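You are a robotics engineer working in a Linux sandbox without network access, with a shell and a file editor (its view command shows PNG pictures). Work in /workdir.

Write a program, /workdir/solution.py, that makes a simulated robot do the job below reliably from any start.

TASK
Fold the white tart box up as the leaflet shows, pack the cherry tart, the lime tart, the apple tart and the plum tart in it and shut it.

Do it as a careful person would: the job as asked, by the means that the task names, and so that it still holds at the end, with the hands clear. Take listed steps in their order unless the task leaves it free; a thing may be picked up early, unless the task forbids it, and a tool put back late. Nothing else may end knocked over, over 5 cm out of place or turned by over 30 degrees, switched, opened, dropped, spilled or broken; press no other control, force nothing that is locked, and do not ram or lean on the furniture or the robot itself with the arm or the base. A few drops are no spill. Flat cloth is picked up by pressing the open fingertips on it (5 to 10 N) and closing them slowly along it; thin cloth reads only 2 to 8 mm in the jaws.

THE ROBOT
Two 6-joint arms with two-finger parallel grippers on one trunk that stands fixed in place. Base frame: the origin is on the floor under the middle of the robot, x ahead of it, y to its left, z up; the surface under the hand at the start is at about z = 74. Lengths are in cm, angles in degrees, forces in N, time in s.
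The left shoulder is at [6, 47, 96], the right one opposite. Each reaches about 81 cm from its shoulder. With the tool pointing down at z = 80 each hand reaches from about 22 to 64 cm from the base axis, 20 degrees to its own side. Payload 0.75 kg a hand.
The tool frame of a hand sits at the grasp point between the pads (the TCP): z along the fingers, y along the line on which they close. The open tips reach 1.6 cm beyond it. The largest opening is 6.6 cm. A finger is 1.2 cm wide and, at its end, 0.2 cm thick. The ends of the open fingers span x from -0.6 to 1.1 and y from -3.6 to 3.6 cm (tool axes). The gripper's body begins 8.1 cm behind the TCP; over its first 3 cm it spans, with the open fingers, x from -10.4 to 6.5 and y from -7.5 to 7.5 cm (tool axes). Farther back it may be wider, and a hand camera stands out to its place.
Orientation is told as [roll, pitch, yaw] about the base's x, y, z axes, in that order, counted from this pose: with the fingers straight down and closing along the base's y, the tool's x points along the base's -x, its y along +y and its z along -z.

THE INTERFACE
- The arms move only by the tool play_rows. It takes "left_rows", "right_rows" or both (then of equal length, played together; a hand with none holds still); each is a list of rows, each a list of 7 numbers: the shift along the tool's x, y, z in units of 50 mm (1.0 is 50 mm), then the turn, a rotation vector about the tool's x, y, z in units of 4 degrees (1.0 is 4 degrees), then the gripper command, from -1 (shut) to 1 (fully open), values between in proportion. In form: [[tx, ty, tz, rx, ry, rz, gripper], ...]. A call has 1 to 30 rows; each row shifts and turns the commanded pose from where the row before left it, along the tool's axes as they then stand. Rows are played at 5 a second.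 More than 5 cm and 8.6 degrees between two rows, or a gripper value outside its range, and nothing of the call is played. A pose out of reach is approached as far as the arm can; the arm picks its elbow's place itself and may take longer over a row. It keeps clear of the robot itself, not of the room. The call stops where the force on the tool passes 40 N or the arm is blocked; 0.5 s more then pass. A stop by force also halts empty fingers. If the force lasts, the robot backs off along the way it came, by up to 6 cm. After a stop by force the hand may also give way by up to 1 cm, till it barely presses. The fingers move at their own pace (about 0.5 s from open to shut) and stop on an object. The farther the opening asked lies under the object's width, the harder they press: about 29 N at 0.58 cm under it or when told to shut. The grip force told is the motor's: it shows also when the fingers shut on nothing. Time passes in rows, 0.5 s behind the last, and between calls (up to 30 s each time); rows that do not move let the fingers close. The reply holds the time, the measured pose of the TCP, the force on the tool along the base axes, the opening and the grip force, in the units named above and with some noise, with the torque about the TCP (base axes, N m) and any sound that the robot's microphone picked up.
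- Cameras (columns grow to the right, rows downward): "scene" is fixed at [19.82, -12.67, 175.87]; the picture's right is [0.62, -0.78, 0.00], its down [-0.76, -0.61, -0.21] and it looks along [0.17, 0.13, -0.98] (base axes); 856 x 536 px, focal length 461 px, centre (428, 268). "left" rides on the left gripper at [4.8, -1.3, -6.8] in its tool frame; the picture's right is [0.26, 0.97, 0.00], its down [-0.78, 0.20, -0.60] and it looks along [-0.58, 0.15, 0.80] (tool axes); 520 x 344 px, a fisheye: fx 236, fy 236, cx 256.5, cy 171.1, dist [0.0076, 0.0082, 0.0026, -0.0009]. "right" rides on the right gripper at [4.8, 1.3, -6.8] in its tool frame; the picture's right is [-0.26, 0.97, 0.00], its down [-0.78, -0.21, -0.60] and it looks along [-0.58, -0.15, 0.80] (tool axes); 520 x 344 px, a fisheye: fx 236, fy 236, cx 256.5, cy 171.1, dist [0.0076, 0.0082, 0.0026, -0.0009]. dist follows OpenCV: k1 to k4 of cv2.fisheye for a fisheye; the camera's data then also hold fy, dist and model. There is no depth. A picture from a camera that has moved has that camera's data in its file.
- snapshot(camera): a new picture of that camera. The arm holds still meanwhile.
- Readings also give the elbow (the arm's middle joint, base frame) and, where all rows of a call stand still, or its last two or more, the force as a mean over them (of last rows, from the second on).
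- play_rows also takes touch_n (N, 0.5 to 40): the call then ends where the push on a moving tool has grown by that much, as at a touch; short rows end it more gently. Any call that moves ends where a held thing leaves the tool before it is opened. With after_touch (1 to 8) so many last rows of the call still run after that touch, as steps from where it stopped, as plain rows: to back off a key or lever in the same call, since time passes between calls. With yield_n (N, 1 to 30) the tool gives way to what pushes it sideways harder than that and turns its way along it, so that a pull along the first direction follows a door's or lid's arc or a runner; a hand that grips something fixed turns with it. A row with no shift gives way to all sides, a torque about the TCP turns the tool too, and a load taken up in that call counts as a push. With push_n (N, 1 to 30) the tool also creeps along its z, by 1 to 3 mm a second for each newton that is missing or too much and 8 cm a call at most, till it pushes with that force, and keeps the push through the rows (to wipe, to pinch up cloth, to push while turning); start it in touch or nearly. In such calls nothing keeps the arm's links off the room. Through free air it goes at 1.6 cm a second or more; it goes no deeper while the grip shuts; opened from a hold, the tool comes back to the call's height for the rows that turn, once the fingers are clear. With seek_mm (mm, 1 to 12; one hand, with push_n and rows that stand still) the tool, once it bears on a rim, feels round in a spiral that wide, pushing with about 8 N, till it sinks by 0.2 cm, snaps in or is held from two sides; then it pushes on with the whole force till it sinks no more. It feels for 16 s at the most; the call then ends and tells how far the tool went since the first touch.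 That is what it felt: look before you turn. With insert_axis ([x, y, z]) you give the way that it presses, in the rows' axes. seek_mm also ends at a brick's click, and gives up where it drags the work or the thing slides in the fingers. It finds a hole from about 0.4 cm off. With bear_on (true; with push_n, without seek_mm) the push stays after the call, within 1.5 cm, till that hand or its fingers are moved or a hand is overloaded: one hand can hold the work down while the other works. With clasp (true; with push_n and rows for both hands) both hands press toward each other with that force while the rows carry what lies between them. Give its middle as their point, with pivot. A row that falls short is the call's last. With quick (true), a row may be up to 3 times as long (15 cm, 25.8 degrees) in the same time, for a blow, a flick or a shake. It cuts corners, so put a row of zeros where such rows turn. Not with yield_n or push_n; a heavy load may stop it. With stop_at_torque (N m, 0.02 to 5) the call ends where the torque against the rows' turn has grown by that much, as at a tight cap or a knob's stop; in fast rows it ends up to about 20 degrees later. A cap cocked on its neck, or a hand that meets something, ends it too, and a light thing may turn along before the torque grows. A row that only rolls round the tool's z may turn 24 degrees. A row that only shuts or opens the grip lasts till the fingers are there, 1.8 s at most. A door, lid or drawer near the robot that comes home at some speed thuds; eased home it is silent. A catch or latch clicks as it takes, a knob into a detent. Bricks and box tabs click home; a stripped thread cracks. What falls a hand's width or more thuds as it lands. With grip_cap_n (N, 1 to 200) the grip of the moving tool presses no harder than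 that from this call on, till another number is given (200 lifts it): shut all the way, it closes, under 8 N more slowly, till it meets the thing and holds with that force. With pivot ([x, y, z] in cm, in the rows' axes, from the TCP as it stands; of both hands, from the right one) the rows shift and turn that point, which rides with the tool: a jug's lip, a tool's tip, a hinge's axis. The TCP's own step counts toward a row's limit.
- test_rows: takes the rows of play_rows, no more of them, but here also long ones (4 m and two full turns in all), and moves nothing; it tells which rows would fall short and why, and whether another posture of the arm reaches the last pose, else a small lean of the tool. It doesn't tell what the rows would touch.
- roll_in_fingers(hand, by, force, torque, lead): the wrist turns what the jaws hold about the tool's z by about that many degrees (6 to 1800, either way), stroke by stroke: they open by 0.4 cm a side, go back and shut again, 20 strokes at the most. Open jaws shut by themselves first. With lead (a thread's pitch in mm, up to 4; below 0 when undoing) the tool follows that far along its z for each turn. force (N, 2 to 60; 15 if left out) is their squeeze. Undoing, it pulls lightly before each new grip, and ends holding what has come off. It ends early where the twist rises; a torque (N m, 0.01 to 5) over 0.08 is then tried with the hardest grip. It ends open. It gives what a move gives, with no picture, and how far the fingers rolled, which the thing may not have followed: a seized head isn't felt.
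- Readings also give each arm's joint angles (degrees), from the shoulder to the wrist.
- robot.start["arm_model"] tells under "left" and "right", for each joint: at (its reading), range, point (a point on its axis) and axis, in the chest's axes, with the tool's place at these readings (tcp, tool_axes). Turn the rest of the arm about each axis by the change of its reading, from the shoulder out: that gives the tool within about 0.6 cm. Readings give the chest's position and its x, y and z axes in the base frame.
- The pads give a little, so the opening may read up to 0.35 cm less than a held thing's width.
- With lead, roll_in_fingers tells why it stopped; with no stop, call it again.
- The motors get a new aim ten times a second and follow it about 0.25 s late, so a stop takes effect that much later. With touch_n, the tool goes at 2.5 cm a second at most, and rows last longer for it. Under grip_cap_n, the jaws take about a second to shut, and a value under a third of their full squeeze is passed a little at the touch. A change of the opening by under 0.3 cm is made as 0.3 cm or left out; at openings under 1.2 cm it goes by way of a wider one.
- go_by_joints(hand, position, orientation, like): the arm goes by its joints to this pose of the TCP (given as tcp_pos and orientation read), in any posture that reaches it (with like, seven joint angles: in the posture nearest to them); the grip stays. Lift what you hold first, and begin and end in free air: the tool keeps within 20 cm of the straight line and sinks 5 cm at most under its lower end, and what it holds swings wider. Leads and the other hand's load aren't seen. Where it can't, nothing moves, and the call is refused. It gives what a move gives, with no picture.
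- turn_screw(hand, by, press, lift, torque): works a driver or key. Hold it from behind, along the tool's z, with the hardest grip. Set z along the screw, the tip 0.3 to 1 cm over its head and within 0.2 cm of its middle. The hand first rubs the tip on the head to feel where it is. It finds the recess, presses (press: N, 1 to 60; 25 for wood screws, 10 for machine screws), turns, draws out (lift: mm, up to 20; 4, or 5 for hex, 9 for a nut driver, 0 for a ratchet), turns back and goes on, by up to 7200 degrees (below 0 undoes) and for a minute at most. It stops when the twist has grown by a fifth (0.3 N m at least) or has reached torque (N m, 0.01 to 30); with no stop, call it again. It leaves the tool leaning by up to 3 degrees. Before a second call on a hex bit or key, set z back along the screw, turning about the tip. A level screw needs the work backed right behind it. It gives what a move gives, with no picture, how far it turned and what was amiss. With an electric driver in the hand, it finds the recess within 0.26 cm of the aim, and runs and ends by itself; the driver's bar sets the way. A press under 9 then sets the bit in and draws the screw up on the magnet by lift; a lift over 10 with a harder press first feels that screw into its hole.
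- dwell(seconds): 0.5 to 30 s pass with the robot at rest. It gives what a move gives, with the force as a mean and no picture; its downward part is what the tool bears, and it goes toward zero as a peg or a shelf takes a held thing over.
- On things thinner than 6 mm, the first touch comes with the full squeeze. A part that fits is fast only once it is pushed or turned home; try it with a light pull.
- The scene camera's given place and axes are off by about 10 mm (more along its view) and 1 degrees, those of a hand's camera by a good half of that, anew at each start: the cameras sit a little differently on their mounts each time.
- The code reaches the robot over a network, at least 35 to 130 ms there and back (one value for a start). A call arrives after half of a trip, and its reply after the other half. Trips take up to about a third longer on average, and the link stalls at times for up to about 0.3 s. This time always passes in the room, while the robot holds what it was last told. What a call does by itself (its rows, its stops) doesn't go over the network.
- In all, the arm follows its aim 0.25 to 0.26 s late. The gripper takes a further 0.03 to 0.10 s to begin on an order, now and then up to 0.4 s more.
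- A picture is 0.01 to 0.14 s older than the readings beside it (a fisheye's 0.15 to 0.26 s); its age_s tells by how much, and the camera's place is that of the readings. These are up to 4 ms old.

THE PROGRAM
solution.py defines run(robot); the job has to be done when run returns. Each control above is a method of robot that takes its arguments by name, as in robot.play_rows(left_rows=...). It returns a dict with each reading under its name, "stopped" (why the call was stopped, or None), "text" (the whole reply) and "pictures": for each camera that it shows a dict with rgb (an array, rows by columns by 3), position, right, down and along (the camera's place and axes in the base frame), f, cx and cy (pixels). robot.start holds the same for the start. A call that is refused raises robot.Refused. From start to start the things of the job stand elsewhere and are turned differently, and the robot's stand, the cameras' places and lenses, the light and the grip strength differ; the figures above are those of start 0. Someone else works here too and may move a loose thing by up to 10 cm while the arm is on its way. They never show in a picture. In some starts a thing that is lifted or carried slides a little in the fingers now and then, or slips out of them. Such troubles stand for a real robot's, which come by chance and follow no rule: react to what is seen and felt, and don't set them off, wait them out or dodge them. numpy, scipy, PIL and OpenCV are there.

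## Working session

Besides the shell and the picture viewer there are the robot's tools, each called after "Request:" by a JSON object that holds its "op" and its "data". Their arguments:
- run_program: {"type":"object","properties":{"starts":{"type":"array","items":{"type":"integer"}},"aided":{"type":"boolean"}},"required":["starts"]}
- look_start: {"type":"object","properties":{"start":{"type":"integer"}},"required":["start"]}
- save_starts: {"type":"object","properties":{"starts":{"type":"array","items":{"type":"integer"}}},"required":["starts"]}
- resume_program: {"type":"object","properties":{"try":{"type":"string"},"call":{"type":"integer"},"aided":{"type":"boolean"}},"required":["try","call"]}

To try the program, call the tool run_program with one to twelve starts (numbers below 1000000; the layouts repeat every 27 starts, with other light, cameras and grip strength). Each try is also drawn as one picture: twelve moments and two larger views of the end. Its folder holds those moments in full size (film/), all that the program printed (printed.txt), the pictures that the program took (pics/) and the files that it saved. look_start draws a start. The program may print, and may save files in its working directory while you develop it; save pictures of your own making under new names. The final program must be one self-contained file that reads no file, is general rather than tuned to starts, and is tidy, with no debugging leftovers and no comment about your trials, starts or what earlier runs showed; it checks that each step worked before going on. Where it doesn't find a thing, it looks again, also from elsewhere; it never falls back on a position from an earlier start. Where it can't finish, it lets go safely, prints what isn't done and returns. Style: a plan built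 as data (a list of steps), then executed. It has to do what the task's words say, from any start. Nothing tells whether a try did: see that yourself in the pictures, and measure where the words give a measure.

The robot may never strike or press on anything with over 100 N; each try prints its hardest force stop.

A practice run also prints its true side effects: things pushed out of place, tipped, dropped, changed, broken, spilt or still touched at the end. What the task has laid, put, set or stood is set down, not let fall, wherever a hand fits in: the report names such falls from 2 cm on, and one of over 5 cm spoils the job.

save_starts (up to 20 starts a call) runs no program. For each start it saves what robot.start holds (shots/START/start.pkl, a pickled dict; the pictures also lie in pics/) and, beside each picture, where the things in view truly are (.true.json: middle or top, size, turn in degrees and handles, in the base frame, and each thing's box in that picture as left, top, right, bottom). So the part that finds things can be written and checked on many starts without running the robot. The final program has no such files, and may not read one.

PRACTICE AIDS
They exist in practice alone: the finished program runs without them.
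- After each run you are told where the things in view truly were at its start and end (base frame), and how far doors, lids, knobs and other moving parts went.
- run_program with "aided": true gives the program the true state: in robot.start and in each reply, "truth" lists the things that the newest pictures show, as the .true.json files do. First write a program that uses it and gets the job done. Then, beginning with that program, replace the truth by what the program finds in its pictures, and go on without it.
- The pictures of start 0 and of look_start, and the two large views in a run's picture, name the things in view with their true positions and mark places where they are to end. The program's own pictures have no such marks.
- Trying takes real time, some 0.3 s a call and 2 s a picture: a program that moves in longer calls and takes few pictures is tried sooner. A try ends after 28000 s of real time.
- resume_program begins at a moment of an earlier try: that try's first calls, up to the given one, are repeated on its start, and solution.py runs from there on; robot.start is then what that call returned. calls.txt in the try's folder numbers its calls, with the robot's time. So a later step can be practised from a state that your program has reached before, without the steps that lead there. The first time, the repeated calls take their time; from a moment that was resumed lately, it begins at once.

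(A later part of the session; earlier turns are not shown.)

Request:
{"op": "run_program", "data": {"starts": [0,15,16,21,5,7,11,24], "aided": true}}

```text
start 0: the program ran to its end; ended at 977 s after 662 calls; force stops 1, the hardest at 48 N; side effects: none; picture: runs/060_start0/film.png
truly, at the start (base frame, cm): white tart box middle [47.6, 12.5, 74.1], turned -176.0 degrees; cherry tart middle [43.9, 37.9, 74.9], turned -152.0 degrees; white tart box inside top [47.6, 12.4, 74.3], turned -176.0 degrees; lime tart middle [33.6, -30.4, 74.9], turned -63.0 degrees; apple tart middle [30.5, 34.5, 74.9], turned -79.0 degrees; plum tart middle [58.9, -30.3, 74.9], turned -46.0 degrees; white tart box right lid wing middle [39.5, -9.4, 74.1], turned to 0.0 degrees (shut 90.0, open 0.0); white tart box right front ear middle [36.1, 22.5, 74.1], turned to -0.0 degrees (shut 90.0, open 0.0); white tart box front wall middle [46.8, 23.2, 74.1], turned to -0.0 degrees (shut 90.0, open 0.0); white tart box wall top middle [46.6, 26.1, 74.1], turned to -0.0 degrees (shut 90.0, open 0.0); white tart box right back ear middle [37.7, 1.1, 74.1], turned to 0.0 degrees (shut 90.0, open 0.0); white tart box inner wall middle [46.4, 29.0, 74.1], turned to -0.0 degrees (shut 90.0, open 0.0); white tart box right side middle [36.9, 11.7, 74.1], turned to -0.0 degrees (shut 90.0, open 0.0); white tart box lid middle [49.1, -8.3, 74.1], turned to 0.0 degrees (shut 90.0, open 0.0); white tart box back wall middle [48.4, 1.8, 74.1], turned to -0.0 degrees (shut 90.0, open 0.0); white tart box lid flap middle [49.9, -18.0, 74.1], turned to 0.0 degrees (shut 90.0, open 0.0)
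truly, at the end (base frame, cm): white tart box middle [37.7, 20.0, 74.1], turned 130.0 degrees; cherry tart middle [33.7, 23.6, 75.2], turned 122.0 degrees; white tart box inside top [37.5, 19.9, 74.3], turned 130.0 degrees; lime tart middle [31.5, 18.9, 75.2], turned -59.0 degrees; apple tart middle [39.4, 17.5, 75.2], turned 145.0 degrees; plum tart middle [35.6, 13.9, 75.2], turned -13.0 degrees; white tart box wall top middle [43.7, 25.0, 79.3], turned to 74.1 degrees (shut 90.0, open 0.0); white tart box lid flap middle [26.9, 11.0, 93.7], turned to 61.6 degrees (shut 90.0, open 0.0); white tart box right lid wing middle [23.5, 18.2, 85.6], turned to 89.5 degrees (shut 90.0, open 0.0); white tart box right side middle [32.4, 26.3, 76.7], turned to 89.1 degrees (shut 90.0, open 0.0); white tart box inner wall middle [43.4, 24.8, 76.9], turned to 104.8 degrees (shut 90.0, open 0.0); white tart box lid middle [27.0, 11.1, 84.8], turned to 38.1 degrees (shut 90.0, open 0.0); white tart box right front ear middle [40.3, 29.1, 76.7], turned to 89.6 degrees (shut 90.0, open 0.0); white tart box front wall middle [44.0, 25.2, 76.7], turned to 89.7 degrees (shut 90.0, open 0.0); white tart box left lid wing middle [33.5, 6.3, 85.6], turned to 85.9 degrees (shut 90.0, open 0.0); white tart box right back ear middle [28.1, 18.9, 76.7], turned to 85.0 degrees (shut 90.0, open 0.0)
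truly, parts that move: white tart box right lid wing turns from 90 (shut) to 0 (open) degrees: 0 at the start, 0 to 159.8 on the way, 89.5 at the end; white tart box right front ear turns from 90 (shut) to 0 (open) degrees: -0 at the start, -40.9 to 172 on the way, 89.6 at the end; white tart box front wall turns from 90 (shut) to 0 (open) degrees: -0 at the start, -0.7 to 90.6 on the way, 89.7 at the end; white tart box wall top turns from 90 (shut) to 0 (open) degrees: -0 at the start, -0 to 88.6 on the way, 74.1 at the end; white tart box right back ear turns from 90 (shut) to 0 (open) degrees: 0 at the start, -40.9 to 172 on the way, 85 at the end; white tart box inner wall turns from 90 (shut) to 0 (open) degrees: -0 at the start, -0 to 127 on the way, 104.8 at the end; white tart box right side turns from 90 (shut) to 0 (open) degrees: -0 at the start, -0 to 150.2 on the way, 89.1 at the end; white tart box lid turns from 90 (shut) to 0 (open) degrees: 0 at the start, -1.3 to 78.6 on the way, 38.1 at the end
FAILED the box is not to be seen as it should be

start 15: the program ran to its end; ended at 945 s after 624 calls; force stops 0; side effects: none; picture: runs/060_start15/film.png
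truly, at the start (base frame, cm): white tart box middle [49.7, -3.7, 74.1], turned 6.0 degrees; cherry tart middle [39.1, 33.6, 74.9], turned 30.0 degrees; white tart box inside top [49.7, -3.5, 74.3], turned 6.0 degrees; lime tart middle [40.8, -38.2, 74.9], turned 103.0 degrees; apple tart middle [67.8, 30.1, 74.9], turned 135.0 degrees; plum tart middle [53.4, -34.6, 74.9], turned 103.0 degrees; white tart box left back ear middle [38.0, 5.9, 74.1], turned to 0.0 degrees (shut 90.0, open 0.0); white tart box left lid wing middle [38.0, 16.5, 74.1], turned to 0.0 degrees (shut 90.0, open 0.0); white tart box left front ear middle [40.1, -15.4, 74.1], turned to -0.0 degrees (shut 90.0, open 0.0); white tart box left side middle [39.0, -4.7, 74.1], turned to -0.0 degrees (shut 90.0, open 0.0); white tart box back wall middle [48.6, 7.0, 74.1], turned to -0.0 degrees (shut 90.0, open 0.0); white tart box lid middle [47.6, 17.1, 74.1], turned to 0.0 degrees (shut 90.0, open 0.0); white tart box inner wall middle [51.3, -20.1, 74.1], turned to 0.0 degrees (shut 90.0, open 0.0); white tart box wall top middle [51.0, -17.2, 74.1], turned to -0.0 degrees (shut 90.0, open 0.0); white tart box front wall middle [50.7, -14.4, 74.1], turned to -0.0 degrees (shut 90.0, open 0.0); white tart box lid flap middle [46.7, 26.8, 74.1], turned to 0.0 degrees (shut 90.0, open 0.0)
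truly, at the end (base frame, cm): white tart box wall top middle [40.1, -11.1, 79.3], turned to 88.3 degrees (shut 90.0, open 0.0); white tart box front wall middle [40.1, -11.4, 76.7], turned to 89.4 degrees (shut 90.0, open 0.0); white tart box inner wall middle [40.1, -10.7, 76.8], turned to 90.9 degrees (shut 90.0, open 0.0); white tart box lid middle [40.0, -2.5, 78.9], turned to 94.8 degrees (shut 90.0, open 0.0); white tart box left side middle [31.9, -3.4, 76.7], turned to 89.7 degrees (shut 90.0, open 0.0); white tart box left lid wing middle [32.3, -2.9, 76.9], turned to 89.2 degrees (shut 90.0, open 0.0); white tart box right side middle [48.2, -3.1, 76.7], turned to 89.7 degrees (shut 90.0, open 0.0); white tart box left back ear middle [34.6, 4.5, 76.7], turned to 89.6 degrees (shut 90.0, open 0.0); white tart box back wall middle [39.9, 5.0, 76.7], turned to 87.7 degrees (shut 90.0, open 0.0); hand wheel middle [40.3, 44.8, 75.7], turned -90.0 degrees; basket handle middle [60.0, -46.8, 80.6], turned 0.0 degrees; drain bung middle [51.8, 42.0, 77.1], turned -90.0 degrees; basket handle middle [60.0, -51.2, 80.6], turned 0.0 degrees; handle holder middle [60.0, -49.0, 75.1], turned 0.0 degrees; spindle holder middle [54.8, 42.0, 75.2], turned -90.0 degrees; press spindle middle [57.8, 42.0, 78.3], turned -90.0 degrees
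truly, parts that move: white tart box left back ear turns from 90 (shut) to 0 (open) degrees: 0 at the start, -15.2 to 172 on the way, 89.6 at the end; white tart box left lid wing turns from 90 (shut) to 0 (open) degrees: 0 at the start, 0 to 158.2 on the way, 89.2 at the end; white tart box left front ear turns from 90 (shut) to 0 (open) degrees: -0 at the start, -15.2 to 172 on the way, 89.6 at the end; white tart box left side turns from 90 (shut) to 0 (open) degrees: -0 at the start, -0 to 141.8 on the way, 89.7 at the end; white tart box back wall turns from 90 (shut) to 0 (open) degrees: -0 at the start, -0.6 to 90.6 on the way, 87.7 at the end; white tart box lid turns from 90 (shut) to 0 (open) degrees: 0 at the start, -1 to 94.8 on the way, 94.8 at the end; white tart box inner wall turns from 90 (shut) to 0 (open) degrees: 0 at the start, 0 to 122.6 on the way, 90.9 at the end; white tart box wall top turns from 90 (shut) to 0 (open) degrees: -0 at the start, -0 to 89.9 on the way, 88.3 at the end

start 16: the program ran to its end; ended at 901 s after 576 calls; force stops 0; side effects: none; picture: runs/060_start16/film.png
truly, at the start (base frame, cm): white tart box middle [48.7, 0.1, 74.1], turned -170.0 degrees; cherry tart middle [42.4, 27.7, 74.9], turned 16.0 degrees; white tart box inside top [48.7, -0.1, 74.3], turned -170.0 degrees; lime tart middle [43.8, -39.7, 74.9], turned 109.0 degrees; apple tart middle [60.5, 24.3, 74.9], turned 118.0 degrees; plum tart middle [54.1, -40.0, 74.9], turned -162.0 degrees; white tart box right front ear middle [36.3, 8.8, 74.1], turned to -0.0 degrees (shut 90.0, open 0.0); white tart box inner wall middle [45.8, 16.3, 74.1], turned to -0.0 degrees (shut 90.0, open 0.0); white tart box wall top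 middle [46.3, 13.5, 74.1], turned to -0.0 degrees (shut 90.0, open 0.0); white tart box front wall middle [46.8, 10.7, 74.1], turned to -0.0 degrees (shut 90.0, open 0.0); white tart box right side middle [38.1, -1.7, 74.1], turned to -0.0 degrees (shut 90.0, open 0.0); white tart box right back ear middle [39.9, -12.3, 74.1], turned to 0.0 degrees (shut 90.0, open 0.0); white tart box right lid wing middle [42.8, -22.5, 74.1], turned to 0.0 degrees (shut 90.0, open 0.0); white tart box back wall middle [50.5, -10.5, 74.1], turned to -0.0 degrees (shut 90.0, open 0.0); white tart box left front ear middle [57.4, 12.5, 74.1], turned to -0.0 degrees (shut 90.0, open 0.0); white tart box lid middle [52.2, -20.5, 74.1], turned to 0.0 degrees (shut 90.0, open 0.0)
truly, at the end (base frame, cm): white tart box wall top middle [39.9, 11.0, 79.3], turned to 83.0 degrees (shut 90.0, open 0.0); white tart box front wall middle [39.9, 11.4, 76.7], turned to 89.5 degrees (shut 90.0, open 0.0); white tart box inner wall middle [39.9, 10.7, 76.8], turned to 96.6 degrees (shut 90.0, open 0.0); white tart box lid middle [40.0, 2.5, 79.0], turned to 94.3 degrees (shut 90.0, open 0.0); white tart box right side middle [31.8, 3.1, 76.7], turned to 89.6 degrees (shut 90.0, open 0.0); hand wheel middle [40.3, 39.8, 75.7], turned -90.0 degrees; white tart box left side middle [48.1, 3.3, 76.7], turned to 89.6 degrees (shut 90.0, open 0.0); drain bung middle [51.8, 37.0, 77.1], turned -90.0 degrees; white tart box back wall middle [40.0, -5.1, 76.7], turned to 87.7 degrees (shut 90.0, open 0.0); spindle holder middle [54.8, 37.0, 75.2], turned -90.0 degrees; press spindle middle [57.8, 37.0, 78.3], turned -90.0 degrees; thumb nut middle [37.3, 50.5, 74.7], turned -90.0 degrees; pressing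 plate middle [54.8, 48.0, 79.5], turned -90.0 degrees
truly, parts that move: white tart box right front ear turns from 90 (shut) to 0 (open) degrees: -0 at the start, -15 to 172 on the way, 89.6 at the end; white tart box inner wall turns from 90 (shut) to 0 (open) degrees: -0 at the start, -0 to 128.3 on the way, 96.6 at the end; white tart box wall top turns from 90 (shut) to 0 (open) degrees: -0 at the start, -0 to 83.8 on the way, 83 at the end; white tart box front wall turns from 90 (shut) to 0 (open) degrees: -0 at the start, -0.2 to 90.6 on the way, 89.5 at the end; white tart box right side turns from 90 (shut) to 0 (open) degrees: -0 at the start, -0 to 141.8 on the way, 89.6 at the end; white tart box right back ear turns from 90 (shut) to 0 (open) degrees: 0 at the start, -15 to 172 on the way, 89.7 at the end; white tart box right lid wing turns from 90 (shut) to 0 (open) degrees: 0 at the start, 0 to 160.6 on the way, 90.1 at the end; white tart box back wall turns from 90 (shut) to 0 (open) degrees: -0 at the start, -0.3 to 90.6 on the way, 87.7 at the end

start 21: the program ran to its end; ended at 942 s after 619 calls; force stops 0; side effects: none; picture: runs/060_start21/film.png
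truly, at the start (base frame, cm): white tart box middle [46.6, 4.0, 74.1], turned 151.0 degrees; cherry tart middle [38.6, 31.7, 74.9], turned 84.0 degrees; white tart box inside top [46.5, 3.9, 74.3], turned 151.0 degrees; lime tart middle [44.7, -29.5, 74.9], turned 171.0 degrees; apple tart middle [54.4, 30.4, 74.9], turned 172.0 degrees; plum tart middle [71.9, -29.2, 74.9], turned 160.0 degrees; white tart box right lid wing middle [27.8, -9.8, 74.1], turned to 0.0 degrees (shut 90.0, open 0.0); white tart box right side middle [37.3, 9.2, 74.1], turned to -0.0 degrees (shut 90.0, open 0.0); white tart box lid middle [36.4, -14.3, 74.1], turned to -0.0 degrees (shut 90.0, open 0.0); white tart box right front ear middle [42.5, 18.6, 74.1], turned to -0.0 degrees (shut 90.0, open 0.0); white tart box right back ear middle [32.1, -0.1, 74.1], turned to 0.0 degrees (shut 90.0, open 0.0); white tart box lid flap middle [31.6, -22.7, 74.1], turned to 0.0 degrees (shut 90.0, open 0.0); white tart box back wall middle [41.4, -5.3, 74.1], turned to -0.0 degrees (shut 90.0, open 0.0); white tart box left lid wing middle [44.7, -19.3, 74.1], turned to 0.0 degrees (shut 90.0, open 0.0); white tart box front wall middle [51.8, 13.4, 74.1], turned to -0.0 degrees (shut 90.0, open 0.0); white tart box wall top middle [53.3, 15.9, 74.1], turned to -0.0 degrees (shut 90.0, open 0.0)
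truly, at the end (base frame, cm): white tart box middle [40.3, 4.1, 74.1], turned 178.0 degrees; cherry tart middle [36.9, 6.6, 75.2], turned 26.0 degrees; white tart box inside top [40.2, 3.9, 74.3], turned 178.0 degrees; lime tart middle [36.4, 0.7, 75.2], turned -125.0 degrees; apple tart middle [43.3, 6.3, 75.2], turned 100.0 degrees; plum tart middle [42.9, -0.2, 75.2], turned -111.0 degrees; white tart box wall top middle [40.5, 11.9, 79.2], turned to 91.6 degrees (shut 90.0, open 0.0); white tart box front wall middle [40.5, 12.2, 76.7], turned to 89.4 degrees (shut 90.0, open 0.0); white tart box inner wall middle [40.5, 11.5, 76.7], turned to 87.6 degrees (shut 90.0, open 0.0); white tart box right lid wing middle [31.9, -16.8, 77.0], turned to 87.7 degrees (shut 90.0, open 0.0); white tart box left side middle [48.4, 3.8, 76.7], turned to 89.6 degrees (shut 90.0, open 0.0); white tart box lid middle [39.7, -16.5, 75.0], turned to -27.3 degrees (shut 90.0, open 0.0); white tart box right back ear middle [34.7, -3.4, 76.7], turned to 93.6 degrees (shut 90.0, open 0.0); white tart box right side middle [32.1, 4.3, 76.7], turned to 89.6 degrees (shut 90.0, open 0.0); white tart box back wall middle [40.0, -6.5, 75.1], turned to 20.6 degrees (shut 90.0, open 0.0); white tart box lid flap middle [39.5, -25.0, 76.0], turned to 68.7 degrees (shut 90.0, open 0.0)
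truly, parts that move: white tart box right lid wing turns from 90 (shut) to 0 (open) degrees: 0 at the start, 0 to 158 on the way, 87.7 at the end; white tart box right side turns from 90 (shut) to 0 (open) degrees: -0 at the start, -0 to 143.2 on the way, 89.6 at the end; white tart box lid turns from 90 (shut) to 0 (open) degrees: -0 at the start, -50.6 to 8.6 on the way, -27.3 at the end; white tart box right front ear turns from 90 (shut) to 0 (open) degrees: -0 at the start, -18.9 to 172 on the way, 89.6 at the end; white tart box right back ear turns from 90 (shut) to 0 (open) degrees: 0 at the start, -18.8 to 172 on the way, 93.6 at the end; white tart box lid flap turns from 90 (shut) to 0 (open) degrees: 0 at the start, 0 to 111 on the way, 68.7 at the end; white tart box back wall turns from 90 (shut) to 0 (open) degrees: -0 at the start, -0.8 to 80 on the way, 20.6 at the end; white tart box left lid wing turns from 90 (shut) to 0 (open) degrees: 0 at the start, -0.8 to 164.2 on the way, 94 at the end
FAILED the lid would not stay shut

start 5: the program ran to its end; ended at 358 s after 260 calls; force stops 0; side effects: tart box is still touched; tart box left side is still touched; tart box left back ear is still touched; picture: runs/060_start5/film.png
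truly, at the start (base frame, cm): white tart box middle [49.7, 1.5, 74.1], turned 170.0 degrees; cherry tart middle [35.5, 21.9, 74.9], turned 87.0 degrees; white tart box inside top [49.7, 1.3, 74.3], turned 170.0 degrees; lime tart middle [37.5, -39.1, 74.9], turned 25.0 degrees; apple tart middle [33.4, 29.9, 74.9], turned 143.0 degrees; plum tart middle [57.5, -40.2, 74.9], turned 137.0 degrees; white tart box right lid wing middle [36.6, -17.8, 74.1], turned to 0.0 degrees (shut 90.0, open 0.0); white tart box right back ear middle [37.4, -7.2, 74.1], turned to 0.0 degrees (shut 90.0, open 0.0); white tart box lid middle [46.2, -19.2, 74.1], turned to 0.0 degrees (shut 90.0, open 0.0); white tart box back wall middle [47.9, -9.1, 74.1], turned to -0.0 degrees (shut 90.0, open 0.0); white tart box right side middle [39.2, 3.3, 74.1], turned to -0.0 degrees (shut 90.0, open 0.0); white tart box lid flap middle [44.5, -28.8, 74.1], turned to 0.0 degrees (shut 90.0, open 0.0); white tart box right front ear middle [41.0, 13.9, 74.1], turned to -0.0 degrees (shut 90.0, open 0.0); white tart box left lid wing middle [55.6, -21.1, 74.1], turned to 0.0 degrees (shut 90.0, open 0.0); white tart box left back ear middle [58.5, -10.9, 74.1], turned to 0.0 degrees (shut 90.0, open 0.0); white tart box front wall middle [51.5, 12.0, 74.1], turned to -0.0 degrees (shut 90.0, open 0.0)
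truly, at the end (base frame, cm): white tart box middle [22.7, 2.4, 8.3], turned -3.0 degrees; cherry tart middle [42.7, 28.6, 74.9], turned 87.0 degrees; white tart box inside top [22.6, 2.3, 8.1], turned -3.0 degrees; lime tart middle [37.5, -39.1, 74.9], turned 25.0 degrees; apple tart middle [33.4, 29.9, 74.9], turned 143.0 degrees; plum tart middle [57.5, -40.2, 74.9], turned 137.0 degrees; drain bung middle [51.8, 37.0, 77.1], turned -90.0 degrees; press spindle middle [57.8, 37.0, 78.3], turned -90.0 degrees; spindle holder middle [54.8, 37.0, 75.2], turned -90.0 degrees; hand wheel middle [40.3, 39.8, 75.7], turned -90.0 degrees; tart box leaflet middle [73.4, -19.4, 87.3], turned -92.0 degrees; basket handle middle [60.0, -51.8, 80.6], turned 0.0 degrees; pressing plate middle [54.8, 48.0, 79.5], turned -90.0 degrees; thumb nut middle [44.3, 50.5, 74.7], turned -90.0 degrees; basket handle middle [60.0, -56.2, 80.6], turned 0.0 degrees; thumb nut middle [37.3, 50.5, 74.7], turned -90.0 degrees
truly, parts that move: white tart box right lid wing turns from 90 (shut) to 0 (open) degrees: 0 at the start, 0 to 0.3 on the way, 0.3 at the end; white tart box right back ear turns from 90 (shut) to 0 (open) degrees: 0 at the start, -21.2 to 0 on the way, -5.8 at the end; white tart box lid turns from 90 (shut) to 0 (open) degrees: 0 at the start, -0.9 to 0 on the way, -0.9 at the end; white tart box back wall turns from 90 (shut) to 0 (open) degrees: -0 at the start, -0.1 to -0 on the way, -0 at the end; white tart box right side turns from 90 (shut) to 0 (open) degrees: -0 at the start, -0 to 144 on the way, 82.3 at the end; white tart box lid flap turns from 90 (shut) to 0 (open) degrees: 0 at the start, 0 to 0.4 on the way, 0.3 at the end; white tart box right front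 ear turns from 90 (shut) to 0 (open) degrees: -0 at the start, -21.3 to 0.1 on the way, -5.8 at the end; white tart box left lid wing turns from 90 (shut) to 0 (open) degrees: 0 at the start, 0 to 0.2 on the way, 0.2 at the end
FAILED the box is not to be seen as it should be

start 7: the program ran to its end; ended at 982 s after 633 calls; force stops 0; side effects: none; picture: runs/060_start7/film.png
truly, at the start (base frame, cm): white tart box middle [49.1, 1.5, 74.1], turned 171.0 degrees; cherry tart middle [37.7, 22.0, 74.9], turned -145.0 degrees; white tart box inside top [49.0, 1.3, 74.3], turned 171.0 degrees; lime tart middle [40.4, -37.6, 74.9], turned 73.0 degrees; apple tart middle [57.6, 30.4, 74.9], turned -31.0 degrees; plum tart middle [59.3, -31.4, 74.9], turned -135.0 degrees; white tart box right front ear middle [40.1, 13.7, 74.1], turned to -0.0 degrees (shut 90.0, open 0.0); white tart box right side middle [38.5, 3.1, 74.1], turned to -0.0 degrees (shut 90.0, open 0.0); white tart box right lid wing middle [36.4, -18.1, 74.1], turned to 0.0 degrees (shut 90.0, open 0.0); white tart box front wall middle [50.7, 12.1, 74.1], turned to -0.0 degrees (shut 90.0, open 0.0); white tart box wall top middle [51.1, 15.0, 74.1], turned to -0.0 degrees (shut 90.0, open 0.0); white tart box right back ear middle [36.9, -7.5, 74.1], turned to 0.0 degrees (shut 90.0, open 0.0); white tart box inner wall middle [51.5, 17.8, 74.1], turned to -0.0 degrees (shut 90.0, open 0.0); white tart box lid middle [46.0, -19.2, 74.1], turned to 0.0 degrees (shut 90.0, open 0.0); white tart box lid flap middle [44.5, -28.8, 74.1], turned to 0.0 degrees (shut 90.0, open 0.0); white tart box back wall middle [47.5, -9.1, 74.1], turned to -0.0 degrees (shut 90.0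, open 0.0)
truly, at the end (base frame, cm): white tart box inside top [40.3, 2.8, 74.3], turned -179.0 degrees; white tart box wall top middle [40.2, 10.8, 79.3], turned to 89.9 degrees (shut 90.0, open 0.0); white tart box front wall middle [40.2, 11.1, 76.7], turned to 89.4 degrees (shut 90.0, open 0.0); white tart box inner wall middle [40.2, 10.4, 76.7], turned to 89.4 degrees (shut 90.0, open 0.0); white tart box lid middle [40.3, 2.2, 78.9], turned to 94.8 degrees (shut 90.0, open 0.0); white tart box right side middle [32.1, 2.8, 76.7], turned to 89.7 degrees (shut 90.0, open 0.0); white tart box right lid wing middle [32.5, 2.4, 76.9], turned to 88.0 degrees (shut 90.0, open 0.0); white tart box left side middle [48.4, 3.0, 76.7], turned to 89.7 degrees (shut 90.0, open 0.0); white tart box back wall middle [40.4, -5.3, 76.7], turned to 87.7 degrees (shut 90.0, open 0.0); hand wheel middle [40.3, 44.8, 75.7], turned -90.0 degrees; drain bung middle [51.8, 42.0, 77.1], turned -90.0 degrees; spindle holder middle [54.8, 42.0, 75.2], turned -90.0 degrees; press spindle middle [57.8, 42.0, 78.3], turned -90.0 degrees; thumb nut middle [44.3, 55.5, 74.7], turned -90.0 degrees; pressing plate middle [54.8, 53.0, 79.5], turned -90.0 degrees; basket handle middle [60.0, -46.8, 80.6], turned 0.0 degrees
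truly, parts that move: white tart box right front ear turns from 90 (shut) to 0 (open) degrees: -0 at the start, -17.1 to 172 on the way, 89.6 at the end; white tart box right side turns from 90 (shut) to 0 (open) degrees: -0 at the start, -0 to 142.5 on the way, 89.7 at the end; white tart box right lid wing turns from 90 (shut) to 0 (open) degrees: 0 at the start, 0 to 157.3 on the way, 88 at the end; white tart box front wall turns from 90 (shut) to 0 (open) degrees: -0 at the start, -0.2 to 90.6 on the way, 89.4 at the end; white tart box wall top turns from 90 (shut) to 0 (open) degrees: -0 at the start, -0 to 91.4 on the way, 89.9 at the end; white tart box right back ear turns from 90 (shut) to 0 (open) degrees: 0 at the start, -17.1 to 172 on the way, 89.5 at the end; white tart box inner wall turns from 90 (shut) to 0 (open) degrees: -0 at the start, -0 to 124.2 on the way, 89.4 at the end; white tart box lid turns from 90 (shut) to 0 (open) degrees: 0 at the start, -1.3 to 94.8 on the way, 94.8 at the end

start 11: the program ran to its end; ended at 698 s after 474 calls; force stops 0; side effects: none; picture: runs/060_start11/film.png
truly, at the start (base frame, cm): white tart box middle [47.1, -0.4, 74.1], turned -166.0 degrees; cherry tart middle [39.6, 27.2, 74.9], turned 133.0 degrees; white tart box inside top [47.2, -0.6, 74.3], turned -166.0 degrees; lime tart middle [37.4, -30.0, 74.9], turned -157.0 degrees; apple tart middle [65.7, 15.0, 74.9], turned 24.0 degrees; plum tart middle [58.5, -39.4, 74.9], turned -131.0 degrees; white tart box right back ear middle [39.4, -13.4, 74.1], turned to 0.0 degrees (shut 90.0, open 0.0); white tart box right lid wing middle [43.0, -23.4, 74.1], turned to 0.0 degrees (shut 90.0, open 0.0); white tart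 box back wall middle [49.8, -10.8, 74.1], turned to -0.0 degrees (shut 90.0, open 0.0); white tart box right front ear middle [34.1, 7.4, 74.1], turned to -0.0 degrees (shut 90.0, open 0.0); white tart box lid middle [52.3, -20.7, 74.1], turned to 0.0 degrees (shut 90.0, open 0.0); white tart box right side middle [36.7, -3.0, 74.1], turned to -0.0 degrees (shut 90.0, open 0.0); white tart box front wall middle [44.5, 10.0, 74.1], turned to -0.0 degrees (shut 90.0, open 0.0); white tart box wall top middle [43.7, 12.8, 74.1], turned to -0.0 degrees (shut 90.0, open 0.0); white tart box inner wall middle [43.0, 15.6, 74.1], turned to -0.0 degrees (shut 90.0, open 0.0); white tart box lid flap middle [54.7, -30.1, 74.1], turned to 0.0 degrees (shut 90.0, open 0.0)
truly, at the end (base frame, cm): white tart box middle [40.2, 7.0, 74.1], turned -177.0 degrees; cherry tart middle [39.6, 29.6, 74.9], turned 134.0 degrees; white tart box inside top [40.2, 6.9, 74.3], turned -177.0 degrees; lime tart middle [37.7, -36.7, 74.9], turned -157.0 degrees; apple tart middle [65.7, 15.0, 74.9], turned 24.0 degrees; plum tart middle [58.5, -39.4, 74.9], turned -131.0 degrees; white tart box wall top middle [39.7, 14.9, 79.3], turned to 78.8 degrees (shut 90.0, open 0.0); white tart box inner wall middle [39.8, 14.5, 76.9], turned to 100.2 degrees (shut 90.0, open 0.0); white tart box front wall middle [39.7, 15.2, 76.7], turned to 89.6 degrees (shut 90.0, open 0.0); white tart box right back ear middle [35.2, -0.9, 76.8], turned to 92.7 degrees (shut 90.0, open 0.0); white tart box left side middle [48.3, 7.5, 76.7], turned to 88.8 degrees (shut 90.0, open 0.0); white tart box right side middle [32.0, 6.6, 76.7], turned to 88.8 degrees (shut 90.0, open 0.0); white tart box right front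 ear middle [34.5, 14.6, 76.8], turned to 89.6 degrees (shut 90.0, open 0.0); white tart box back wall middle [40.7, -3.7, 74.1], turned to -0.0 degrees (shut 90.0, open 0.0); white tart box left back ear middle [45.9, -0.4, 76.8], turned to 91.9 degrees (shut 90.0, open 0.0); white tart box right lid wing middle [31.6, -14.7, 74.2], turned to 0.2 degrees (shut 90.0, open 0.0)
truly, parts that move: white tart box right back ear turns from 90 (shut) to 0 (open) degrees: 0 at the start, -11 to 172 on the way, 92.7 at the end; white tart box right lid wing turns from 90 (shut) to 0 (open) degrees: 0 at the start, 0 to 0.3 on the way, 0.2 at the end; white tart box back wall turns from 90 (shut) to 0 (open) degrees: -0 at the start, -0.8 to 0.9 on the way, -0 at the end; white tart box right front ear turns from 90 (shut) to 0 (open) degrees: -0 at the start, -11 to 172 on the way, 89.6 at the end; white tart box lid turns from 90 (shut) to 0 (open) degrees: 0 at the start, -0.3 to 0 on the way, -0.1 at the end; white tart box right side turns from 90 (shut) to 0 (open) degrees: -0 at the start, -0 to 139.9 on the way, 88.8 at the end; white tart box front wall turns from 90 (shut) to 0 (open) degrees: -0 at the start, -0.2 to 90.8 on the way, 89.6 at the end; white tart box wall top turns from 90 (shut) to 0 (open) degrees: -0 at the start, -0 to 80.3 on the way, 78.8 at the end
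FAILED the front wall would not latch

start 24: the program ran to its end; ended at 927 s after 578 calls; force stops 0; side effects: none; picture: runs/060_start24/film.png
truly, at the start (base frame, cm): white tart box middle [39.7, 4.5, 74.1], turned -155.0 degrees; cherry tart middle [34.2, 31.8, 74.9], turned 40.0 degrees; white tart box inside top [39.8, 4.4, 74.3], turned -155.0 degrees; lime tart middle [38.3, -34.2, 74.9], turned 37.0 degrees; apple tart middle [58.3, 23.2, 74.9], turned 109.0 degrees; plum tart middle [50.5, -33.8, 74.9], turned 125.0 degrees; white tart box right back ear middle [34.5, -9.7, 74.1], turned to 0.0 degrees (shut 90.0, open 0.0); white tart box right lid wing middle [39.9, -18.8, 74.1], turned to 0.0 degrees (shut 90.0, open 0.0); white tart box right front ear middle [25.5, 9.8, 74.1], turned to -0.0 degrees (shut 90.0, open 0.0); white tart box right side middle [30.0, 0.0, 74.1], turned to -0.0 degrees (shut 90.0, open 0.0); white tart box front wall middle [35.2, 14.3, 74.1], turned to -0.0 degrees (shut 90.0, open 0.0); white tart box wall top middle [34.0, 16.9, 74.1], turned to -0.0 degrees (shut 90.0, open 0.0); white tart box back wall middle [44.2, -5.2, 74.1], turned to -0.0 degrees (shut 90.0, open 0.0); white tart box inner wall middle [32.8, 19.5, 74.1], turned to -0.0 degrees (shut 90.0, open 0.0); white tart box lid middle [48.5, -14.5, 74.1], turned to 0.0 degrees (shut 90.0, open 0.0); white tart box left front ear middle [44.9, 18.8, 74.1], turned to -0.0 degrees (shut 90.0, open 0.0)
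truly, at the end (base frame, cm): white tart box inside top [39.7, 2.5, 74.3], turned -179.0 degrees; white tart box wall top middle [39.6, 10.5, 79.3], turned to 86.2 degrees (shut 90.0, open 0.0); white tart box front wall middle [39.6, 10.9, 76.7], turned to 89.5 degrees (shut 90.0, open 0.0); white tart box inner wall middle [39.6, 10.1, 76.8], turned to 93.0 degrees (shut 90.0, open 0.0); white tart box lid flap middle [39.6, 9.7, 76.6], turned to 85.3 degrees (shut 90.0, open 0.0); white tart box lid middle [39.7, 2.0, 79.0], turned to 94.4 degrees (shut 90.0, open 0.0); white tart box right side middle [31.5, 2.6, 76.7], turned to 89.6 degrees (shut 90.0, open 0.0); white tart box right lid wing middle [31.9, 2.1, 77.0], turned to 88.3 degrees (shut 90.0, open 0.0); white tart box left side middle [47.9, 2.8, 76.7], turned to 89.6 degrees (shut 90.0, open 0.0); white tart box back wall middle [39.8, -5.6, 76.7], turned to 87.7 degrees (shut 90.0, open 0.0); drain bung middle [46.8, 42.0, 77.1], turned -90.0 degrees; hand wheel middle [35.3, 44.8, 75.7], turned -90.0 degrees; press spindle middle [52.8, 42.0, 78.3], turned -90.0 degrees; spindle holder middle [49.8, 42.0, 75.2], turned -90.0 degrees; pressing plate middle [49.8, 53.0, 79.5], turned -90.0 degrees; basket handle middle [55.0, -46.8, 80.6], turned 0.0 degrees
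truly, parts that move: white tart box right back ear turns from 90 (shut) to 0 (open) degrees: 0 at the start, -53.8 to 172 on the way, 89.6 at the end; white tart box right lid wing turns from 90 (shut) to 0 (open) degrees: 0 at the start, 0 to 160.1 on the way, 88.3 at the end; white tart box right front ear turns from 90 (shut) to 0 (open) degrees: -0 at the start, -53.8 to 172 on the way, 89.6 at the end; white tart box right side turns from 90 (shut) to 0 (open) degrees: -0 at the start, -0 to 153.8 on the way, 89.6 at the end; white tart box front wall turns from 90 (shut) to 0 (open) degrees: -0 at the start, -0.2 to 90.6 on the way, 89.5 at the end; white tart box wall top turns from 90 (shut) to 0 (open) degrees: -0 at the start, -0 to 86.7 on the way, 86.2 at the end; white tart box back wall turns from 90 (shut) to 0 (open) degrees: -0 at the start, -0.3 to 90.6 on the way, 87.7 at the end; white tart box inner wall turns from 90 (shut) to 0 (open) degrees: -0 at the start, -0 to 131 on the way, 93 at the end
```

```bash
cd /workdir/src && python3 st.py 060 | cut -c1-210
```

```text
== 060_start0
0@0 find_box :
1@14 scout :
2@26 make_room : lime [ 50.5 -33.5] 0.7 set
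3@42 side-: . . . <0,44> ~ 18 <0,44> 32 <0,40> 70 <-18,44> ~ 85
4@99 inner: 0 0 <0,44> 14 <0,40> 24
5@127 side+: 0 0 <0,44> 0 <0,44> 4 <0,44> 10 0(see 10) 10 <0,44> 23 <0,44> 28 0(see 28) 28 <0,44> 38 <0,44> 72 <0,32> 80 0(see 79) 80 <0,32> 83
6@254 fold_ears [1]: 0 0 0
7@279 fold_ears [-1]: 0 0
8@300 roll_front : 0 ~ ~ * click, click 0
9@333 review : 0
10@336 pack cherry]: 0 set
11@354 pack lime]: 0 set
12@372 pack apple]: 0 set
13@407 pack plum]: 0 set
14@426 review : 0
15@429 flap: 0 <0,44> 24 <0,44> 44 <0,44> 48
16@462 wing+: 0 0 <0,44> 8 <0,44> 26 <0,44> 36 36 36 <0,44> 86
17@520 wing-: 0 <0,40> 25 <0,36> 42 <0,32> 81 <0,32> 91
18@565 review : 0
19@568 shut_lid : 0 0 0 0 0 !RETRY stopped in row 5 (left hand): the force on the tool pa 0[share 0.03] 0[share 0.13] !RETRY the box is not to be seen as it should be 0[share 0.02] 0[share 0.11] !RETRY the box 
== 060_start11
0@0 find_box :
1@14 scout :
2@26 make_room : cherry [40. 29.25] 1.2 set lime [ 37.5 -37. ] 1.2 set
3@54 side-: . . <0,32> 13 <-18,44> 28 <-9,36> 35 <-18,40> 74 <-18,32> 81
4@113 inner: 0 0 <0,40> 12 <0,40> 23
5@141 side+: 0 0 <9,44> 7 <0,44> 22 <0,44> 34 0(see 34) 34 <9,44> ~ 73 <0,32> 80 <0,32> 83
6@223 fold_ears [1]: 0 0 0
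7@248 fold_ears [-1]: 0 0
8@269 roll_front : 0 ~ 0 0 0 ~ * click, click !RETRY the front wall would not latch !FAILED the front wall would not latch
== 060_start15
0@0 find_box :
1@14 scout :
2@26 make_room : cherry [46.25 37. ] 1.2 set
3@39 side-: . . <0,32> 0(see 13) <18,44> 0(see 28) <9,36> 0(see 33) <18,40> 0(see 64) 0(see 64) 0(see 64) <18,40> ~ 0(see 79) <18,32> 0(see 81)
4@121 inner: 0 0 <0,40> 13 <0,40> 22
5@149 side+: 0 81(see 0) <0,44> 81(see 12) <0,44> 81(see 29) <0,44> 81(see 44) 0(see 44) 81(see 40) <0,44> ~ 81 <0,32> 81
6@219 fold_ears [1]: 0 0 0
7@244 fold_ears [-1]: 0 0
8@265 roll_front : 0 ~ * click, click 0
9@309 review : 0
10@312 pack cherry]: 0 set
11@334 pack lime]: 0 set
12@353 pack apple]: apple [62.5 31.5] 1.2 set 0 set
13@385 pack plum]: 0 set
14@404 review : 0
15@407 flap: 0 <0,44> 26 <0,44> 51
16@431 wing+: 0 <0,44> 0 <0,44> 0(see 30) <0,44> 0(see 59) <0,44> 0(see 92)
17@474 wing-: 93(see 0) 93(see 0) <0,44> 93(see 0) <0,44> 92(see 3) <0,44> 92(see 28) <0,32> 92(see 35) <0,32> 92(see 66) <0,32> 92(see 86) 0(see 86) 92(see 86) <0,32> 92
18@563 review : 0
19@566 shut_lid : 0 0 0 0 0
20@622 wait :
21@624 :
== 060_start16
0@0 find_box :
1@14 scout :
2@26 make_room : cherry [42.25 29.25] 1.2 cherry [39. 29.25] 1.2 cherry [36.5 29. ] 1.2 set
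3@43 side-: . . <0,32> 13 <-18,44> 29 <-18,40> 40 <-18,40> ~ 74 74 74 <-18,36> 82
4@114 inner: 0 0 <0,44> 16 <0,40> 28
5@142 side+: 0 0 <9,44> 15 <9,44> 31 <0,44> 75 0(see 74) 75 <0,32> 82
6@202 fold_ears [1]: 0 0 0
7@227 fold_ears [-1]: 0 0
8@248 roll_front : 0 ~ ~ 0
9@309 review : 0
10@312 pack cherry]: 0 set
11@331 pack lime]: 0 set
12@350 pack apple]: 0 set
13@370 pack plum]: 0 set
14@388 review : 0
15@391 flap: 0 <0,44> 24 <0,44> 45 <0,44> 48
16@424 wing+: * click, click 0 0 <0,44> 12 <0,44> 36 <0,44> 83 <0,44> 94
17@474 wing-: 0 0 <0,44> 28 <0,32> 39 <0,32> 80 <0,32> 91
18@524 review : 0
19@527 shut_lid : 0 0 0 0
20@574 wait :
21@576 :
== 060_start21
0@0 find_box :
1@14 scout :
2@26 make_room : lime [ 44.5 -37. ] 1.2 set
3@42 side-: . . . <0,32> 13 <-18,44> 30 <-9,36> 37 <-18,40> 70 <-18,32> 79 79 79 <-18,36> 83
4@126 inner: 0 0 <0,44> 17 <0,40> 27
5@154 side+: 0 0 <0,44> ~ 18 <0,44> 31 0(see 32) 31 <9,44> 74 <0,32> 81
6@215 fold_ears [1]: 0 0 0
7@240 fold_ears [-1]: 0 0
8@261 roll_front : 0 * click, click 0
9@296 review : 0
10@299 pack cherry]: 0 set
11@315 pack lime]: 0 set
12@335 pack apple]: 0 set
13@354 pack plum]: plum [ 62.5 -31.5] 1.2 set 0 set
14@391 review : 0
15@394 flap: 0 <0,44> 29 <0,44> 54
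16@418 wing+: 0 <0,44> 4 <0,44> 32 <0,44> 86 <0,44> 94
17@463 wing-: 0 0 <0,44> 0 <0,44> 15 <0,32> 26 <0,32> 34 <0,32> 72 <0,32> 88
18@531 review : 0
19@534 shut_lid : 0 0 0 0[share 0.53] 0 0 0 0 !RETRY the lid would not stay shut !FAILED the lid would not stay shut
== 060_start24
0@0 find_box :
1@14 scout :
2@26 make_room : lime [ 38.75 -36.75] 1.0 set
3@39 side-: . . . <0,44> 20 <0,40> 32 <0,40> 66 66 66 <-9,44> 85
4@103 inner: 0 0 <0,44> 18 <0,40> 32
5@131 side+: 0 0 <0,44> 9 <0,44> ~ 24 0(see 24) 24 <0,44> 35 <0,44> 75 <0,32> 79 <0,32> 83
6@212 fold_ears [1]: 0 0 0
7@237 fold_ears [-1]: 0 !RETRY a pose is out of reach 0 !RETRY a pose is out of reach 0 0 0 0
8@292 roll_front : 0 * click, click 0
9@323 review : 0
10@326 pack cherry]: 0 set
11@343 pack lime]: 0 set
12@361 pack apple]: 0 set
13@379 pack plum]: 0 set
14@397 review : 0
15@400 flap: 0 <0,44> 25 <0,44> 52
16@424 wing+: 0 <0,44> 7 <0,44> 24 <0,44> 37 <0,44> 88
17@467 wing-: 0 0 <0,40> 23 <0,36> 35 <0,32> 75 <0,32> 90
18@517 review : 0
19@520 shut_lid : 0 0 0 0 0
20@576 wait :
21@578 :
== 060_start5
0@0 find_box :
1@14 scout :
2@26 make_room : cherry [42.5 29. ] 1.2 set
3@41 side-: . . <0,32> . <0,32> 12 <-18,40> ~ 25 <-9,32> 28 28 28 <-18,44> 36 <-9,36> 65 <-18,36> 76 76 76 <-18,36> 83
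4@150 inner: 0 0 <0,44> 15 <0,40> 21
5@178 side+: 0 0 <0,44> 0 <0,44> 3 <0,44> 8 <0,44> * thud 12(see 105)[share 0.01] 12(see 99)[share 0.03] !RETRY the box is not to be seen as it should be 12(see 8)[share 0.02] 12(see 8)[share 0.03] !RETRY the b
== 060_start7
0@0 find_box :
1@14 scout :
2@26 make_room : cherry [38. 29.] 1.2 set
3@40 side-: . . <0,32> 13 <-9,36> 23 <-18,40> 34 <-9,32> 62 <-18,32> 78 78 78 <-18,36> 83
4@120 inner: 0 0 <0,40> 12 <0,40> 24
5@148 side+: 0 0 <0,44> 0 <0,44> 6 <0,44> 22 0(see 21) 22 <9,44> 32 <0,44> 72 0(see 72) 72 <0,32> 82
6@236 fold_ears [1]: 0 0 0
7@261 fold_ears [-1]: 0 0
8@282 roll_front : 0 * click, click 0
9@317 review : 0
10@320 pack cherry]: 0 set
11@339 pack lime]: 0 set
12@359 pack apple]: 0 set
13@379 pack plum]: plum [ 59.5 -31.25] 2.6 set 0 set
14@415 review : 0
15@418 flap: 0 <0,44> 25 <0,44> ~ 52
16@443 wing+: 0 0 <0,44> 1 <0,44> 2 <0,44> 12 <0,44> ~ 28 28 28 <0,44> 46 <0,44> 94
17@520 wing-: 0 0 <0,44> 26 <0,32> 34 <0,32> 69 <0,32> 87
18@570 review : 0
19@573 shut_lid : 0 0 0[share 0.53] 0 0 0
20@631 wait :
21@633 :
```

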